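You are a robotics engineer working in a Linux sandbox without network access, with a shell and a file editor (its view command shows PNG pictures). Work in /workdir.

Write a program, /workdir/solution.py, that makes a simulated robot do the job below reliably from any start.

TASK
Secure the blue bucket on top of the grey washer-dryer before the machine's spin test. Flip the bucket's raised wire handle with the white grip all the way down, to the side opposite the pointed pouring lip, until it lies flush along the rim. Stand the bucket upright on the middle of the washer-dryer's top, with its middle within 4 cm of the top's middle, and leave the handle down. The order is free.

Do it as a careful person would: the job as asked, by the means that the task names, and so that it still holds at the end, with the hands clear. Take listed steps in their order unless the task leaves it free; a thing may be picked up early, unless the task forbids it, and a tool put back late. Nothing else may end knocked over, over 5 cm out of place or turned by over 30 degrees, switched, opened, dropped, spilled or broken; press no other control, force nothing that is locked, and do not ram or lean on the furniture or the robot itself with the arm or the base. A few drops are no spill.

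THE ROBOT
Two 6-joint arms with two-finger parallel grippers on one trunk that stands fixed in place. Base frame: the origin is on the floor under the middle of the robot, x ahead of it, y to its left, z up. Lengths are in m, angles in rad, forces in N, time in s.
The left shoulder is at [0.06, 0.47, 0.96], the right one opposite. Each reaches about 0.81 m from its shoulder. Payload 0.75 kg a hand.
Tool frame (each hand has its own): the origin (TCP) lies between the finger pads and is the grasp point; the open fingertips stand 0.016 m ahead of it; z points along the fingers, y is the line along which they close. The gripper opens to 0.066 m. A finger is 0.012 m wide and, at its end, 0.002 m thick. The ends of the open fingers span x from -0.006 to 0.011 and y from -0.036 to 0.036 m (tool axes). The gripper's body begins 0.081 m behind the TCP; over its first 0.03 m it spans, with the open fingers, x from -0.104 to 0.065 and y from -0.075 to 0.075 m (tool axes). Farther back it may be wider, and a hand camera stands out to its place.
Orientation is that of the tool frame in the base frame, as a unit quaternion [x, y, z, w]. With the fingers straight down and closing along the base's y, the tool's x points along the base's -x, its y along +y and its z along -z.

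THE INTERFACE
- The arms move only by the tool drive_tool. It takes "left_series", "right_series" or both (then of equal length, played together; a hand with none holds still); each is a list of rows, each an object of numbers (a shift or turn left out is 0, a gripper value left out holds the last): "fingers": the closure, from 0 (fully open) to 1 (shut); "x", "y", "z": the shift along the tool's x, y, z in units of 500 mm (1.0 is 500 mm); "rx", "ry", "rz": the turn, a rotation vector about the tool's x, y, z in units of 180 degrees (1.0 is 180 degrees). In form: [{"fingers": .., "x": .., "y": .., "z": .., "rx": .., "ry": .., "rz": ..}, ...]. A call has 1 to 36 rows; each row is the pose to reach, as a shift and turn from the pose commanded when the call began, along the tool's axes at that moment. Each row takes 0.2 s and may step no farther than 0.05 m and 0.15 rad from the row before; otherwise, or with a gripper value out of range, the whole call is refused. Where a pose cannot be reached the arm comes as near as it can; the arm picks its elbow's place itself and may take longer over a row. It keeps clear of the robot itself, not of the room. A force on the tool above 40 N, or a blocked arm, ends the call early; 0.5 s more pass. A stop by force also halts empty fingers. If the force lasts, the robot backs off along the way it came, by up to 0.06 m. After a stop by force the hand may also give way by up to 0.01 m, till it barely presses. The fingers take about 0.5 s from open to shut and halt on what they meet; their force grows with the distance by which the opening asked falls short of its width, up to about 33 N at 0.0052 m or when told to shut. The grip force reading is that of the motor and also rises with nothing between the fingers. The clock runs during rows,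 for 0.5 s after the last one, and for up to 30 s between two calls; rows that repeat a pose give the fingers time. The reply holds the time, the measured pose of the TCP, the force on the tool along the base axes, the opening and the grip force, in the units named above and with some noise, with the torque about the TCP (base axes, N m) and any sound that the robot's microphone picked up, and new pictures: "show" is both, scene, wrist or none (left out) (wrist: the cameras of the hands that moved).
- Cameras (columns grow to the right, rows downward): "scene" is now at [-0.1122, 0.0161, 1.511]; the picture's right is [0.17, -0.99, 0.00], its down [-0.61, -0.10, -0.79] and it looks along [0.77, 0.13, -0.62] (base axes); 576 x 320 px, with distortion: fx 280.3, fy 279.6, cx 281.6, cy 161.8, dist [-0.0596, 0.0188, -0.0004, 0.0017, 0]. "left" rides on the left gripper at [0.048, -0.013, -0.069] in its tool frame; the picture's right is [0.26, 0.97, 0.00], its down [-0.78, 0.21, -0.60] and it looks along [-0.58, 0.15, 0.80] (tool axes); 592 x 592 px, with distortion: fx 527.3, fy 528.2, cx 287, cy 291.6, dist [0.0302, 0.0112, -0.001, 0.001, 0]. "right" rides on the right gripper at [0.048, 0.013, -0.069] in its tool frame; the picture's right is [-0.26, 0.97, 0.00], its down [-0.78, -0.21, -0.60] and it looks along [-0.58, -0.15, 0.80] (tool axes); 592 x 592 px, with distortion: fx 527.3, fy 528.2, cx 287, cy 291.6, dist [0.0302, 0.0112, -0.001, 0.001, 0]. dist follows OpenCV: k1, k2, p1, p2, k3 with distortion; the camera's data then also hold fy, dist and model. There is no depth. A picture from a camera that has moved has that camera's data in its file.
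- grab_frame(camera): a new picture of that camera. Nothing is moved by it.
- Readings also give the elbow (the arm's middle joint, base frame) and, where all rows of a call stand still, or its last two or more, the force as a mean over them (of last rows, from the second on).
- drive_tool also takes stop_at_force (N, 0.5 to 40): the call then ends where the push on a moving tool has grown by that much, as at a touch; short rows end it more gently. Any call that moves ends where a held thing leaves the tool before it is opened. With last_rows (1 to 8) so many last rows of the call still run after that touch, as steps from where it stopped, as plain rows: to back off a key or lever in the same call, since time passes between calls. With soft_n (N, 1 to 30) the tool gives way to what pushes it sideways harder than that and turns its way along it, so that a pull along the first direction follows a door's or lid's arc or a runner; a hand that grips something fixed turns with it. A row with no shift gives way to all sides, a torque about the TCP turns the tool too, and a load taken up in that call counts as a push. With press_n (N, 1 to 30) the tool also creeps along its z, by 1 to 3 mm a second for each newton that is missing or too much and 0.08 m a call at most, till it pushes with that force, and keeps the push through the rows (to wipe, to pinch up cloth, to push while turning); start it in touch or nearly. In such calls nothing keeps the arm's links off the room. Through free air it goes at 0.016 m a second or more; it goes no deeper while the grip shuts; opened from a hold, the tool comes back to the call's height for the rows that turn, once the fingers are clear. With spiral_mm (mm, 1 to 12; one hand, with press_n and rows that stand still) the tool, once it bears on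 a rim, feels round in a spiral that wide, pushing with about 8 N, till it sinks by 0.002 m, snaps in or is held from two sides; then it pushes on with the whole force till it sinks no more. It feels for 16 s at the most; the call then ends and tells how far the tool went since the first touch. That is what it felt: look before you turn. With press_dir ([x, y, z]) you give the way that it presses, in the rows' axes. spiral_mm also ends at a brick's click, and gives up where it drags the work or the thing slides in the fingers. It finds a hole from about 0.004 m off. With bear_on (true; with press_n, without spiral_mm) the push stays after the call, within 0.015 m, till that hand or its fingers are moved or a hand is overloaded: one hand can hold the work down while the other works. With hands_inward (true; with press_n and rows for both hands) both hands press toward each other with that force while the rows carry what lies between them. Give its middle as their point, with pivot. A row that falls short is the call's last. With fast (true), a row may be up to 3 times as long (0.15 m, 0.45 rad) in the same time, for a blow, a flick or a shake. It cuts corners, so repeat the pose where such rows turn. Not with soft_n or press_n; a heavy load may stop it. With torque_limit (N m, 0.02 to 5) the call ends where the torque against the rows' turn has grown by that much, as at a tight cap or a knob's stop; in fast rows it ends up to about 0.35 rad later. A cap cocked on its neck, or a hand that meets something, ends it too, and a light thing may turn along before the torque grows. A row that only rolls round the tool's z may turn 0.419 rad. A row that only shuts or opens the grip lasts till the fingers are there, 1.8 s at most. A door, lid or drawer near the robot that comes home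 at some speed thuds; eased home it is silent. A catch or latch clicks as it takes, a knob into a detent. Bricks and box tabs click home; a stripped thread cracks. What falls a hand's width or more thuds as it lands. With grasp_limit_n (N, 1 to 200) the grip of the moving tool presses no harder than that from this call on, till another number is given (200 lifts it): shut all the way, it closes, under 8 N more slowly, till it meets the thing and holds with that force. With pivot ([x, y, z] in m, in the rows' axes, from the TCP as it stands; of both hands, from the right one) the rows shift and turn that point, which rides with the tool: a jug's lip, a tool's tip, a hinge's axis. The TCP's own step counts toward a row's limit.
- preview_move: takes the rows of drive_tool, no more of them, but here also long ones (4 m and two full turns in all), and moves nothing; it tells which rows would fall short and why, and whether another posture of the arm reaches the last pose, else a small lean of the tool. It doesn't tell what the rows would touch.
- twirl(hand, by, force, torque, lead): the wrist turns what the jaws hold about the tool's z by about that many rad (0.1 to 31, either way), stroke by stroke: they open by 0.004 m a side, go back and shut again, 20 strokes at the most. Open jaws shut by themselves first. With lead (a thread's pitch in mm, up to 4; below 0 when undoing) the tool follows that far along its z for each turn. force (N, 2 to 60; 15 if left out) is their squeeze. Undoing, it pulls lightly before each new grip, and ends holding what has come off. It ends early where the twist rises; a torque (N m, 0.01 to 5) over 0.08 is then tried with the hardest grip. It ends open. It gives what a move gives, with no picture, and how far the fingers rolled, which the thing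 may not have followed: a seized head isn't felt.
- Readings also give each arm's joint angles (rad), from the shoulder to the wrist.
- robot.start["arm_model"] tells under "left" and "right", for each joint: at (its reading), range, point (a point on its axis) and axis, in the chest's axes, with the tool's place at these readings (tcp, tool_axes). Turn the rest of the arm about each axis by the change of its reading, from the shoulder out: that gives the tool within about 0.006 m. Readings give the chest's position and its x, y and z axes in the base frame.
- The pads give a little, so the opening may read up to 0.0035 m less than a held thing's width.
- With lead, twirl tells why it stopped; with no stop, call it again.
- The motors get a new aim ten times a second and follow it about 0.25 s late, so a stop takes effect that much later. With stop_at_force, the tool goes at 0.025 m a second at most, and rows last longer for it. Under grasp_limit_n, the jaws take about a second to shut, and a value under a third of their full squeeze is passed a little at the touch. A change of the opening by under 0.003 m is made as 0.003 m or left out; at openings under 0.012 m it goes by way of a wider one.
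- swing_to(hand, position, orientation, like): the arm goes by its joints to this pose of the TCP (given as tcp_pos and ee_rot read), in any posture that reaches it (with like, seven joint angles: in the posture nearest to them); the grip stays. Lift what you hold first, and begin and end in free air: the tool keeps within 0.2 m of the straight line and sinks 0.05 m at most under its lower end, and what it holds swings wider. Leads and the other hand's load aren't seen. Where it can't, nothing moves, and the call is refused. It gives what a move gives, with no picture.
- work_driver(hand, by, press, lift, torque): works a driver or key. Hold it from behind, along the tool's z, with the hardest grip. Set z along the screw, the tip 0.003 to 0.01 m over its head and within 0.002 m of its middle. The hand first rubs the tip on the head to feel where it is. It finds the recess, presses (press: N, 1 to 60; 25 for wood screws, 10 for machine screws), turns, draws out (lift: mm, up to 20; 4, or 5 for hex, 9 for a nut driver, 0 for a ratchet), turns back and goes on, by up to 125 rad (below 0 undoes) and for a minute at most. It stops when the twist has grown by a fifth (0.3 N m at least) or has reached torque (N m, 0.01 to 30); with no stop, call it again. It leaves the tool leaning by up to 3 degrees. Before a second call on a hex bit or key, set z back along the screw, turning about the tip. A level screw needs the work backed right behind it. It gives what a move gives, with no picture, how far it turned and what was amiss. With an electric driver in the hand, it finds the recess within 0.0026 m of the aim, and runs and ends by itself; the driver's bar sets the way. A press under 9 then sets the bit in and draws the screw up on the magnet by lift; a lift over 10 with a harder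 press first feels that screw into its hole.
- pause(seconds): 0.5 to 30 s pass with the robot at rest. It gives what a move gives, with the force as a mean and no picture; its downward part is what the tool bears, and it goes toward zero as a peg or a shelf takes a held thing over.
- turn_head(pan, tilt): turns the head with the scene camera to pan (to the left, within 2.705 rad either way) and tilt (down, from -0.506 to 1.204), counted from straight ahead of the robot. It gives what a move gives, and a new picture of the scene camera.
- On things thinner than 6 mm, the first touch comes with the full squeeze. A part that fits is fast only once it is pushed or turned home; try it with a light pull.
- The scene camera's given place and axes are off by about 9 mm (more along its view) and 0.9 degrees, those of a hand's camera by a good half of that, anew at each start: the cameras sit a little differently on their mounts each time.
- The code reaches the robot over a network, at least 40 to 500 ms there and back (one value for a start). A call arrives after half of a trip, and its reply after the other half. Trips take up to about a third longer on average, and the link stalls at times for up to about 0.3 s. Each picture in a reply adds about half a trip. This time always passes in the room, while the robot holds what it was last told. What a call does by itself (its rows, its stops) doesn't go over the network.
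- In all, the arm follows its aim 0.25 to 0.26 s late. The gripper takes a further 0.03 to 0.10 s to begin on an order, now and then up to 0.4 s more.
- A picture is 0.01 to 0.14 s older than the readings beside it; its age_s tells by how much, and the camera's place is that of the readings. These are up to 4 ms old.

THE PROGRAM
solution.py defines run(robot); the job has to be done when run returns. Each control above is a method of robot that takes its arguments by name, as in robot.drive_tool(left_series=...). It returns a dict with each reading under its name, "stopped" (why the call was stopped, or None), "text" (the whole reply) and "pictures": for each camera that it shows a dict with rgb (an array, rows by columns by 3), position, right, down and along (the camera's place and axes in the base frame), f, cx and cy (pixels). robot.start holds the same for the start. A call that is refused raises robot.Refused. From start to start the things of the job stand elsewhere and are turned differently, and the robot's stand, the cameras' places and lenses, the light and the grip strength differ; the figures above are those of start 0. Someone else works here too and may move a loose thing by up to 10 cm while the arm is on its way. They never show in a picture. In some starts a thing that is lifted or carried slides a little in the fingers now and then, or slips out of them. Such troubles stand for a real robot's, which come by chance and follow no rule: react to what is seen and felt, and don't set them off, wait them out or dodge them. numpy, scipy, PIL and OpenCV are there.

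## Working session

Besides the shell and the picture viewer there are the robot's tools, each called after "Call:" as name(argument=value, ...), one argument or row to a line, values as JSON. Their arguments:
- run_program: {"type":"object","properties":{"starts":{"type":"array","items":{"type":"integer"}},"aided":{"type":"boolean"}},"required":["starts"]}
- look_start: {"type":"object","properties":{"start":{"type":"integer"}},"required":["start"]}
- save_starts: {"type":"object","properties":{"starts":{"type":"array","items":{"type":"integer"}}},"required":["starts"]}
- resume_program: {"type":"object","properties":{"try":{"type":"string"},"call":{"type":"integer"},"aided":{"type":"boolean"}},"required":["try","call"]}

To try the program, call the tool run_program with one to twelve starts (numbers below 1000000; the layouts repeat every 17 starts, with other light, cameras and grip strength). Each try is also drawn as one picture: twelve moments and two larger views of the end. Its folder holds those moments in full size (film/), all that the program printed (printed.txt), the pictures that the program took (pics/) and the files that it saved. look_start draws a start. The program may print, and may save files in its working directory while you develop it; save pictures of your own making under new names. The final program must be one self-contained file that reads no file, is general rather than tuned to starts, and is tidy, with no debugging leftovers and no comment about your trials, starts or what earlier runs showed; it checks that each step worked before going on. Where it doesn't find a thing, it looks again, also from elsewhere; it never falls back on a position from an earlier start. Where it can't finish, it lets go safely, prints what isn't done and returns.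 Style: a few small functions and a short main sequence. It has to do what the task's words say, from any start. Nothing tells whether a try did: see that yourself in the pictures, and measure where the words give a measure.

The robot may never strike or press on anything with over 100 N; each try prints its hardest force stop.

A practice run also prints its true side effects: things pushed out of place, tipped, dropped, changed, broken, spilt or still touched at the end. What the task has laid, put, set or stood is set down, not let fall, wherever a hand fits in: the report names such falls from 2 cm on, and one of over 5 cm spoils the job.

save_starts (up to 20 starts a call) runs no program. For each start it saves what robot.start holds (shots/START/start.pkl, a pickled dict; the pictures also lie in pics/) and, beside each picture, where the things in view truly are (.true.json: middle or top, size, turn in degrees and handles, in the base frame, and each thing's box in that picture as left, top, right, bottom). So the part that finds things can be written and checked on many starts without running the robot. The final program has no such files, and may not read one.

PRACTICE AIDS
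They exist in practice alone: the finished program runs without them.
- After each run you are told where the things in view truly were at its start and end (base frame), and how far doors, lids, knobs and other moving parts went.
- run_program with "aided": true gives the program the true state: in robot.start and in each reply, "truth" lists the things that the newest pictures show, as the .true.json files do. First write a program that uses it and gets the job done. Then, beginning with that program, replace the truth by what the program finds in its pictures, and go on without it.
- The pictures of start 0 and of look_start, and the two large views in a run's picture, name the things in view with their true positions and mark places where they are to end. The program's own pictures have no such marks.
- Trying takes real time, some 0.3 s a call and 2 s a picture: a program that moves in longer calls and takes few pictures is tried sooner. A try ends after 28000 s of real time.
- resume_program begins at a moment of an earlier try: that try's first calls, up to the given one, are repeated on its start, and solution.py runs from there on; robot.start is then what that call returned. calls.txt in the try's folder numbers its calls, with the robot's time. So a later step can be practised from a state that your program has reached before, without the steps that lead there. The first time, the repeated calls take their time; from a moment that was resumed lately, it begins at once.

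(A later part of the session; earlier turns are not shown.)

Call:
run_program(
  starts=[1000,1001,1002,1003,1004,1005,1006,1007,1008,1009,1010,1011],
)

```text
start 1000: the program ran to its end; ended at 92 s after 44 calls; force stops 0; side effects: none; picture: runs/025_start1000/film.png
truly, at the start (base frame, m): bucket handle middle [0.531, 0.041, 1.23], turned to 0.0 degrees (shut 93.0, open -93.0); bucket middle [0.531, 0.041, 0.984], turned -41.0 degrees; masking tape strip middle [0.318, -0.578, 0.792], turned -90.0 degrees; white washer soap drawer middle [0.373, -0.568, 0.77], slid to 0.0 (shut 0.0, open 0.17); grey washer-dryer program dial middle [0.277, 0.236, 0.797], turned to 45.0 degrees (shut 0.0, open 315.0)
truly, at the end (base frame, m): bucket handle middle [0.509, 0.007, 1.09], turned to 93.0 degrees (shut 93.0, open -93.0); bucket middle [0.586, 0.114, 0.984], turned -36.0 degrees; masking tape strip middle [0.318, -0.578, 0.792], turned -90.0 degrees; white washer soap drawer middle [0.373, -0.568, 0.77], slid to 0.0 (shut 0.0, open 0.17)
truly, parts that move: bucket handle turns from 93 (shut) to -93 (open) degrees: 0 at the start, 0 to 93 on the way, 93 at the end; white washer soap drawer slides from 0 (shut) to 170 (open) mm: 0 at the start, 0 to 0 on the way, 0 at the end; grey washer-dryer program dial turns from 0 (shut) to 315 (open) degrees: 45 at the start, 45 to 45 on the way, 45 at the end; grey washer-dryer rinse plus button slides from 0 (shut) to 2 (open) mm: -0 at the start, -0 to -0 on the way, -0 at the end; grey washer-dryer prewash button slides from 0 (shut) to 2 (open) mm: -0 at the start, -0 to -0 on the way, -0 at the end; grey washer-dryer start button slides from 0 (shut) to 2 (open) mm: -0 at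 the start, -0 to -0 on the way, -0 at the end; grey washer-dryer spin dial turns from -90 (shut) to 90 (open) degrees: 30 at the start, 30 to 30 on the way, 30 at the end

start 1001: the program ran to its end; ended at 80 s after 36 calls; force stops 0; side effects: none; picture: runs/025_start1001/film.png
truly, at the start (base frame, m): bucket handle middle [0.56, 0.079, 1.23], turned to 0.0 degrees (shut 93.0, open -93.0); bucket middle [0.56, 0.079, 0.984], turned -34.0 degrees; grey washer-dryer top top [0.601, 0.215, 0.852], turned -90.0 degrees; masking tape strip middle [0.318, -0.478, 0.792], turned -90.0 degrees; grey washer-dryer program dial middle [0.277, 0.336, 0.797], turned to 45.0 degrees (shut 0.0, open 315.0); white washer soap drawer middle [0.373, -0.468, 0.77], slid to 0.0 (shut 0.0, open 0.17); masking tape strip middle [0.288, 0.221, 0.831], turned -90.0 degrees; white washer program dial middle [0.308, -0.669, 0.777], turned to 108.0 degrees (shut 0.0, open 324.0)
truly, at the end (base frame, m): bucket handle middle [0.515, 0.107, 1.09], turned to 93.0 degrees (shut 93.0, open -93.0); bucket middle [0.584, 0.22, 0.984], turned -32.0 degrees; grey washer-dryer top top [0.601, 0.215, 0.852], turned -90.0 degrees; masking tape strip middle [0.318, -0.478, 0.792], turned -90.0 degrees; white washer soap drawer middle [0.373, -0.468, 0.77], slid to 0.0 (shut 0.0, open 0.17); white washer program dial middle [0.308, -0.669, 0.777], turned to 108.0 degrees (shut 0.0, open 324.0)
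truly, parts that move: bucket handle turns from 93 (shut) to -93 (open) degrees: 0 at the start, 0 to 93 on the way, 93 at the end; grey washer-dryer program dial turns from 0 (shut) to 315 (open) degrees: 45 at the start, 45 to 45 on the way, 45 at the end; white washer soap drawer slides from 0 (shut) to 170 (open) mm: 0 at the start, 0 to 0 on the way, 0 at the end; white washer program dial turns from 0 (shut) to 324 (open) degrees: 108 at the start, 108 to 108 on the way, 108 at the end; grey washer-dryer spin dial turns from -90 (shut) to 90 (open) degrees: 30 at the start, 30 to 30 on the way, 30 at the end

start 1002: the program ran to its end; ended at 78 s after 36 calls; force stops 0; side effects: none; picture: runs/025_start1002/film.png
truly, at the start (base frame, m): bucket handle middle [0.473, 0.072, 1.23], turned to 0.0 degrees (shut 93.0, open -93.0); bucket middle [0.473, 0.072, 0.984], turned -33.0 degrees; masking tape strip middle [0.318, -0.528, 0.792], turned -90.0 degrees; white washer soap drawer middle [0.373, -0.518, 0.77], slid to 0.0 (shut 0.0, open 0.17); grey washer-dryer program dial middle [0.277, 0.286, 0.797], turned to 45.0 degrees (shut 0.0, open 315.0); masking tape strip middle [0.288, 0.171, 0.831], turned -90.0 degrees
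truly, at the end (base frame, m): bucket handle middle [0.553, 0.042, 1.09], turned to 93.0 degrees (shut 93.0, open -93.0); bucket middle [0.588, 0.17, 0.984], turned -15.0 degrees; masking tape strip middle [0.318, -0.528, 0.792], turned -90.0 degrees; white washer soap drawer middle [0.373, -0.518, 0.77], slid to 0.0 (shut 0.0, open 0.17)
truly, parts that move: bucket handle turns from 93 (shut) to -93 (open) degrees: 0 at the start, 0 to 93 on the way, 93 at the end; white washer soap drawer slides from 0 (shut) to 170 (open) mm: 0 at the start, 0 to 0 on the way, 0 at the end; grey washer-dryer program dial turns from 0 (shut) to 315 (open) degrees: 45 at the start, 45 to 45 on the way, 45 at the end; grey washer-dryer spin dial turns from -90 (shut) to 90 (open) degrees: 30 at the start, 30 to 30 on the way, 30 at the end

start 1003: the program ran to its end; ended at 68 s after 36 calls; force stops 0; side effects: none; picture: runs/025_start1003/film.png
truly, at the start (base frame, m): bucket handle middle [0.466, 0.072, 1.23], turned to 0.0 degrees (shut 93.0, open -93.0); bucket middle [0.466, 0.072, 0.984], turned -72.0 degrees; grey washer-dryer power button middle [0.337, 0.391, 0.817], slid to -0.0 (shut 0.0, open 0.002); masking tape strip middle [0.368, -0.478, 0.792], turned -90.0 degrees; grey washer-dryer program dial middle [0.327, 0.336, 0.797], turned to 45.0 degrees (shut 0.0, open 315.0); white washer soap drawer middle [0.423, -0.468, 0.77], slid to 0.0 (shut 0.0, open 0.17); masking tape strip middle [0.338, 0.221, 0.831], turned -90.0 degrees; grey washer-dryer delay button middle [0.337, 0.267, 0.784], slid to -0.0 (shut 0.0, open 0.002); white washer program dial middle [0.358, -0.669, 0.777], turned to 108.0 degrees (shut 0.0, open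 324.0)
truly, at the end (base frame, m): bucket handle middle [0.56, 0.099, 1.09], turned to 93.0 degrees (shut 93.0, open -93.0); bucket middle [0.633, 0.21, 0.984], turned -34.0 degrees; grey washer-dryer top top [0.651, 0.215, 0.852], turned -90.0 degrees; masking tape strip middle [0.368, -0.478, 0.792], turned -90.0 degrees; white washer soap drawer middle [0.423, -0.468, 0.77], slid to 0.0 (shut 0.0, open 0.17); white washer program dial middle [0.358, -0.669, 0.777], turned to 108.0 degrees (shut 0.0, open 324.0)
truly, parts that move: bucket handle turns from 93 (shut) to -93 (open) degrees: 0 at the start, 0 to 93 on the way, 93 at the end; grey washer-dryer power button slides from 0 (shut) to 2 (open) mm: -0 at the start, -0 to -0 on the way, -0 at the end; grey washer-dryer program dial turns from 0 (shut) to 315 (open) degrees: 45 at the start, 45 to 45 on the way, 45 at the end; white washer soap drawer slides from 0 (shut) to 170 (open) mm: 0 at the start, 0 to 0 on the way, 0 at the end; grey washer-dryer delay button slides from 0 (shut) to 2 (open) mm: -0 at the start, -0 to -0 on the way, -0 at the end; white washer program dial turns from 0 (shut) to 324 (open) degrees: 108 at the start, 108 to 108 on the way, 108 at the end; grey washer-dryer spin dial turns from -90 (shut) to 90 (open) degrees: 30 at the start, 30 to 30 on the way, 30 at the end

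start 1004: the program ran to its end; ended at 75 s after 39 calls; force stops 0; side effects: none; picture: runs/025_start1004/film.png
truly, at the start (base frame, m): bucket handle middle [0.49, 0.047, 1.23], turned to 0.0 degrees (shut 93.0, open -93.0); bucket middle [0.49, 0.047, 0.984], turned -156.0 degrees; grey washer-dryer power button middle [0.337, 0.341, 0.817], slid to -0.0 (shut 0.0, open 0.002); masking tape strip middle [0.368, -0.528, 0.792], turned -90.0 degrees; grey washer-dryer program dial middle [0.327, 0.286, 0.797], turned to 45.0 degrees (shut 0.0, open 315.0); white washer soap drawer middle [0.423, -0.518, 0.77], slid to 0.0 (shut 0.0, open 0.17); masking tape strip middle [0.338, 0.171, 0.831], turned -90.0 degrees
truly, at the end (base frame, m): bucket handle middle [0.59, 0.285, 1.09], turned to 93.0 degrees (shut 93.0, open -93.0); bucket middle [0.647, 0.165, 0.984], turned -154.0 degrees
truly, parts that move: bucket handle turns from 93 (shut) to -93 (open) degrees: 0 at the start, 0 to 93 on the way, 93 at the end; grey washer-dryer power button slides from 0 (shut) to 2 (open) mm: -0 at the start, -0 to -0 on the way, -0 at the end; grey washer-dryer program dial turns from 0 (shut) to 315 (open) degrees: 45 at the start, 45 to 45 on the way, 45 at the end; white washer soap drawer slides from 0 (shut) to 170 (open) mm: 0 at the start, 0 to 0 on the way, 0 at the end; grey washer-dryer spin dial turns from -90 (shut) to 90 (open) degrees: 30 at the start, 30 to 30 on the way, 30 at the end; grey washer-dryer drum light button slides from 0 (shut) to 2 (open) mm: -0 at the start, -0 to -0 on the way, -0 at the end; grey washer-dryer start button slides from 0 (shut) to 2 (open) mm: -0 at the start, -0 to -0 on the way, -0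 at the end; grey washer-dryer prewash button slides from 0 (shut) to 2 (open) mm: -0 at the start, -0 to -0 on the way, -0 at the end

start 1005: the program ran to its end; ended at 71 s after 36 calls; force stops 0; side effects: none; picture: runs/025_start1005/film.png
truly, at the start (base frame, m): bucket handle middle [0.453, 0.142, 1.23], turned to 0.0 degrees (shut 93.0, open -93.0); bucket middle [0.453, 0.142, 0.984], turned -13.0 degrees; masking tape strip middle [0.318, -0.428, 0.792], turned -90.0 degrees; grey washer-dryer program dial middle [0.277, 0.386, 0.797], turned to 45.0 degrees (shut 0.0, open 315.0); masking tape strip middle [0.288, 0.271, 0.831], turned -90.0 degrees; white washer soap drawer middle [0.373, -0.418, 0.77], slid to 0.0 (shut 0.0, open 0.17); white washer program dial middle [0.308, -0.619, 0.777], turned to 108.0 degrees (shut 0.0, open 324.0)
truly, at the end (base frame, m): bucket handle middle [0.556, 0.139, 1.09], turned to 93.0 degrees (shut 93.0, open -93.0); bucket middle [0.583, 0.269, 0.984], turned -12.0 degrees; masking tape strip middle [0.318, -0.428, 0.792], turned -90.0 degrees; white washer soap drawer middle [0.373, -0.418, 0.77], slid to 0.0 (shut 0.0, open 0.17); white washer program dial middle [0.308, -0.619, 0.777], turned to 108.0 degrees (shut 0.0, open 324.0)
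truly, parts that move: bucket handle turns from 93 (shut) to -93 (open) degrees: 0 at the start, 0 to 93 on the way, 93 at the end; grey washer-dryer program dial turns from 0 (shut) to 315 (open) degrees: 45 at the start, 45 to 45 on the way, 45 at the end; white washer soap drawer slides from 0 (shut) to 170 (open) mm: 0 at the start, 0 to 0 on the way, 0 at the end; white washer program dial turns from 0 (shut) to 324 (open) degrees: 108 at the start, 108 to 108 on the way, 108 at the end; grey washer-dryer spin dial turns from -90 (shut) to 90 (open) degrees: 30 at the start, 30 to 30 on the way, 30 at the end

start 1006: the program ran to its end; ended at 74 s after 37 calls; force stops 0; side effects: none; picture: runs/025_start1006/film.png
truly, at the start (base frame, m): bucket handle middle [0.421, -0.006, 1.23], turned to 0.0 degrees (shut 93.0, open -93.0); bucket middle [0.421, -0.006, 0.984], turned -84.0 degrees; slim washer power button middle [0.326, 0.679, 0.801], slid to -0.0 (shut 0.0, open 0.002); masking tape strip middle [0.318, -0.678, 0.792], turned -90.0 degrees; slim washer prewash button middle [0.326, 0.713, 0.799], slid to -0.0 (shut 0.0, open 0.002); white washer soap drawer middle [0.373, -0.668, 0.77], slid to 0.0 (shut 0.0, open 0.17)
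truly, at the end (base frame, m): bucket handle middle [0.489, -0.067, 1.09], turned to 93.0 degrees (shut 93.0, open -93.0); bucket middle [0.592, 0.016, 0.984], turned -51.0 degrees; grey washer-dryer top top [0.601, 0.015, 0.852], turned -90.0 degrees; masking tape strip middle [0.318, -0.678, 0.792], turned -90.0 degrees; white washer soap drawer middle [0.373, -0.668, 0.77], slid to 0.0 (shut 0.0, open 0.17)
truly, parts that move: bucket handle turns from 93 (shut) to -93 (open) degrees: 0 at the start, 0 to 93 on the way, 93 at the end; slim washer power button slides from 0 (shut) to 2 (open) mm: -0 at the start, -0 to -0 on the way, -0 at the end; slim washer prewash button slides from 0 (shut) to 2 (open) mm: -0 at the start, -0 to -0 on the way, -0 at the end; white washer soap drawer slides from 0 (shut) to 170 (open) mm: 0 at the start, 0 to 0 on the way, 0 at the end; grey washer-dryer program dial turns from 0 (shut) to 315 (open) degrees: 45 at the start, 45 to 45 on the way, 45 at the end; grey washer-dryer spin dial turns from -90 (shut) to 90 (open) degrees: 30 at the start, 30 to 30 on the way, 30 at the end

start 1007: the program ran to its end; ended at 70 s after 36 calls; force stops 0; side effects: none; picture: runs/025_start1007/film.png
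truly, at the start (base frame, m): bucket handle middle [0.571, 0.106, 1.23], turned to 0.0 degrees (shut 93.0, open -93.0); bucket middle [0.571, 0.106, 0.984], turned -29.0 degrees; masking tape strip middle [0.318, -0.478, 0.792], turned -90.0 degrees; grey washer-dryer program dial middle [0.277, 0.336, 0.797], turned to 45.0 degrees (shut 0.0, open 315.0); white washer soap drawer middle [0.373, -0.468, 0.77], slid to 0.0 (shut 0.0, open 0.17); masking tape strip middle [0.288, 0.221, 0.831], turned -90.0 degrees; white washer program dial middle [0.308, -0.669, 0.777], turned to 108.0 degrees (shut 0.0, open 324.0)
truly, at the end (base frame, m): bucket handle middle [0.517, 0.091, 1.09], turned to 93.0 degrees (shut 93.0, open -93.0); bucket middle [0.581, 0.208, 0.984], turned -29.0 degrees; masking tape strip middle [0.318, -0.478, 0.792], turned -90.0 degrees; white washer soap drawer middle [0.373, -0.468, 0.77], slid to 0.0 (shut 0.0, open 0.17); white washer program dial middle [0.308, -0.669, 0.777], turned to 108.0 degrees (shut 0.0, open 324.0)
truly, parts that move: bucket handle turns from 93 (shut) to -93 (open) degrees: 0 at the start, 0 to 93 on the way, 93 at the end; grey washer-dryer program dial turns from 0 (shut) to 315 (open) degrees: 45 at the start, 45 to 45 on the way, 45 at the end; white washer soap drawer slides from 0 (shut) to 170 (open) mm: 0 at the start, 0 to 0 on the way, 0 at the end; white washer program dial turns from 0 (shut) to 324 (open) degrees: 108 at the start, 108 to 108 on the way, 108 at the end; grey washer-dryer spin dial turns from -90 (shut) to 90 (open) degrees: 30 at the start, 30 to 30 on the way, 30 at the end

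start 1008: the program ran to its end; ended at 81 s after 37 calls; force stops 0; side effects: none; picture: runs/025_start1008/film.png
truly, at the start (base frame, m): bucket handle middle [0.45, 0.065, 1.23], turned to 0.0 degrees (shut 93.0, open -93.0); bucket middle [0.45, 0.065, 0.984], turned 153.0 degrees; masking tape strip middle [0.318, -0.478, 0.792], turned -90.0 degrees; grey washer-dryer program dial middle [0.277, 0.336, 0.797], turned to 45.0 degrees (shut 0.0, open 315.0); white washer soap drawer middle [0.373, -0.468, 0.77], slid to 0.0 (shut 0.0, open 0.17); masking tape strip middle [0.288, 0.221, 0.831], turned -90.0 degrees; white washer program dial middle [0.308, -0.669, 0.777], turned to 108.0 degrees (shut 0.0, open 324.0)
truly, at the end (base frame, m): bucket handle middle [0.645, 0.338, 1.09], turned to 93.0 degrees (shut 93.0, open -93.0); bucket middle [0.585, 0.22, 0.984], turned 153.0 degrees; masking tape strip middle [0.318, -0.478, 0.792], turned -90.0 degrees; white washer soap drawer middle [0.373, -0.468, 0.77], slid to 0.0 (shut 0.0, open 0.17); white washer program dial middle [0.308, -0.669, 0.777], turned to 108.0 degrees (shut 0.0, open 324.0)
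truly, parts that move: bucket handle turns from 93 (shut) to -93 (open) degrees: 0 at the start, 0 to 93 on the way, 93 at the end; grey washer-dryer program dial turns from 0 (shut) to 315 (open) degrees: 45 at the start, 45 to 45 on the way, 45 at the end; white washer soap drawer slides from 0 (shut) to 170 (open) mm: 0 at the start, 0 to 0 on the way, 0 at the end; white washer program dial turns from 0 (shut) to 324 (open) degrees: 108 at the start, 108 to 108 on the way, 108 at the end; grey washer-dryer spin dial turns from -90 (shut) to 90 (open) degrees: 30 at the start, 30 to 30 on the way, 30 at the end; grey washer-dryer drum light button slides from 0 (shut) to 2 (open) mm: -0 at the start, -0 to -0 on the way, -0 at the end; grey washer-dryer start button slides from 0 (shut) to 2 (open) mm: -0 at the start, -0 to -0 on the way, -0 at the end; grey washer-dryer prewash button slides from 0 (shut) to 2 (open) mm: -0 at the start, -0 to -0 on the way, -0 at the end

start 1009: the program ran to its end; ended at 107 s after 44 calls; force stops 0; side effects: none; picture: runs/025_start1009/film.png
truly, at the start (base frame, m): bucket handle middle [0.476, 0.128, 1.23], turned to 0.0 degrees (shut 93.0, open -93.0); bucket middle [0.476, 0.128, 0.984], turned 59.0 degrees; masking tape strip middle [0.318, -0.478, 0.792], turned -90.0 degrees; grey washer-dryer program dial middle [0.277, 0.336, 0.797], turned to 45.0 degrees (shut 0.0, open 315.0); white washer soap drawer middle [0.373, -0.468, 0.77], slid to 0.0 (shut 0.0, open 0.17); masking tape strip middle [0.288, 0.221, 0.831], turned -90.0 degrees; white washer program dial middle [0.308, -0.669, 0.777], turned to 108.0 degrees (shut 0.0, open 324.0)
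truly, at the end (base frame, m): bucket handle middle [0.704, 0.151, 1.09], turned to 93.0 degrees (shut 93.0, open -93.0); bucket middle [0.587, 0.214, 0.984], turned 61.0 degrees
truly, parts that move: bucket handle turns from 93 (shut) to -93 (open) degrees: 0 at the start, 0 to 93 on the way, 93 at the end; grey washer-dryer program dial turns from 0 (shut) to 315 (open) degrees: 45 at the start, 45 to 45 on the way, 45 at the end; white washer soap drawer slides from 0 (shut) to 170 (open) mm: 0 at the start, 0 to 0 on the way, 0 at the end; white washer program dial turns from 0 (shut) to 324 (open) degrees: 108 at the start, 108 to 108 on the way, 108 at the end; grey washer-dryer power button slides from 0 (shut) to 2 (open) mm: -0 at the start, -0 to -0 on the way, -0 at the end; grey washer-dryer delay button slides from 0 (shut) to 2 (open) mm: -0 at the start, -0 to -0 on the way, -0 at the end; grey washer-dryer rinse plus button slides from 0 (shut) to 2 (open) mm: -0 at the start, -0 to -0 on the way, -0 at the end; grey washer-dryer drum light button slides from 0 (shut) to 2 (open) mm: -0 at the start, -0 to -0 on the way, -0 at the end

start 1010: the program ran to its end; ended at 82 s after 36 calls; force stops 0; side effects: none; picture: runs/025_start1010/film.png
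truly, at the start (base frame, m): bucket handle middle [0.491, 0.097, 1.23], turned to 0.0 degrees (shut 93.0, open -93.0); bucket middle [0.491, 0.097, 0.984], turned -20.0 degrees; masking tape strip middle [0.318, -0.578, 0.792], turned -90.0 degrees; white washer soap drawer middle [0.373, -0.568, 0.77], slid to 0.0 (shut 0.0, open 0.17); grey washer-dryer program dial middle [0.277, 0.236, 0.797], turned to 45.0 degrees (shut 0.0, open 315.0)
truly, at the end (base frame, m): bucket handle middle [0.548, -0.013, 1.09], turned to 93.0 degrees (shut 93.0, open -93.0); bucket middle [0.585, 0.115, 0.984], turned -17.0 degrees; grey washer-dryer top top [0.601, 0.115, 0.852], turned -90.0 degrees; masking tape strip middle [0.318, -0.578, 0.792], turned -90.0 degrees; white washer soap drawer middle [0.373, -0.568, 0.77], slid to 0.0 (shut 0.0, open 0.17)
truly, parts that move: bucket handle turns from 93 (shut) to -93 (open) degrees: 0 at the start, 0 to 93 on the way, 93 at the end; white washer soap drawer slides from 0 (shut) to 170 (open) mm: 0 at the start, 0 to 0 on the way, 0 at the end; grey washer-dryer program dial turns from 0 (shut) to 315 (open) degrees: 45 at the start, 45 to 45 on the way, 45 at the end; grey washer-dryer spin dial turns from -90 (shut) to 90 (open) degrees: 30 at the start, 30 to 30 on the way, 30 at the end

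start 1011: the program ran to its end; ended at 71 s after 36 calls; force stops 0; side effects: none; picture: runs/025_start1011/film.png
truly, at the start (base frame, m): bucket handle middle [0.539, 0.143, 1.23], turned to 0.0 degrees (shut 93.0, open -93.0); bucket middle [0.539, 0.143, 0.984], turned -14.0 degrees; grey washer-dryer power button middle [0.337, 0.391, 0.817], slid to -0.0 (shut 0.0, open 0.002); masking tape strip middle [0.368, -0.478, 0.792], turned -90.0 degrees; grey washer-dryer program dial middle [0.327, 0.336, 0.797], turned to 45.0 degrees (shut 0.0, open 315.0); white washer soap drawer middle [0.423, -0.468, 0.77], slid to 0.0 (shut 0.0, open 0.17); masking tape strip middle [0.338, 0.221, 0.831], turned -90.0 degrees; grey washer-dryer delay button middle [0.337, 0.267, 0.784], slid to -0.0 (shut 0.0, open 0.002); white washer program dial middle [0.358, -0.669, 0.777], turned to 108.0 degrees (shut 0.0, open 324.0)
truly, at the end (base frame, m): bucket handle middle [0.607, 0.083, 1.09], turned to 93.0 degrees (shut 93.0, open -93.0); bucket middle [0.632, 0.213, 0.984], turned -11.0 degrees; masking tape strip middle [0.368, -0.478, 0.792], turned -90.0 degrees; white washer soap drawer middle [0.423, -0.468, 0.77], slid to 0.0 (shut 0.0, open 0.17); white washer program dial middle [0.358, -0.669, 0.777], turned to 108.0 degrees (shut 0.0, open 324.0)
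truly, parts that move: bucket handle turns from 93 (shut) to -93 (open) degrees: 0 at the start, 0 to 93 on the way, 93 at the end; grey washer-dryer power button slides from 0 (shut) to 2 (open) mm: -0 at the start, -0 to -0 on the way, -0 at the end; grey washer-dryer program dial turns from 0 (shut) to 315 (open) degrees: 45 at the start, 45 to 45 on the way, 45 at the end; white washer soap drawer slides from 0 (shut) to 170 (open) mm: 0 at the start, 0 to 0 on the way, 0 at the end; grey washer-dryer delay button slides from 0 (shut) to 2 (open) mm: -0 at the start, -0 to -0 on the way, -0 at the end; white washer program dial turns from 0 (shut) to 324 (open) degrees: 108 at the start, 108 to 108 on the way, 108 at the end; grey washer-dryer spin dial turns from -90 (shut) to 90 (open) degrees: 30 at the start, 30 to 30 on the way, 30 at the end
```

```bash
cd /workdir; for d in runs/025_*; do echo "== $d"; cat $d/printed.txt; done; ls runs/025_start1000
```

```text
== runs/025_start1000
== runs/025_start1001
== runs/025_start1002
== runs/025_start1003
== runs/025_start1004
== runs/025_start1005
== runs/025_start1006
== runs/025_start1007
== runs/025_start1008
== runs/025_start1009
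== runs/025_start1010
== runs/025_start1011
calls.txt
film
film.png
pics
printed.txt
solution.py
```

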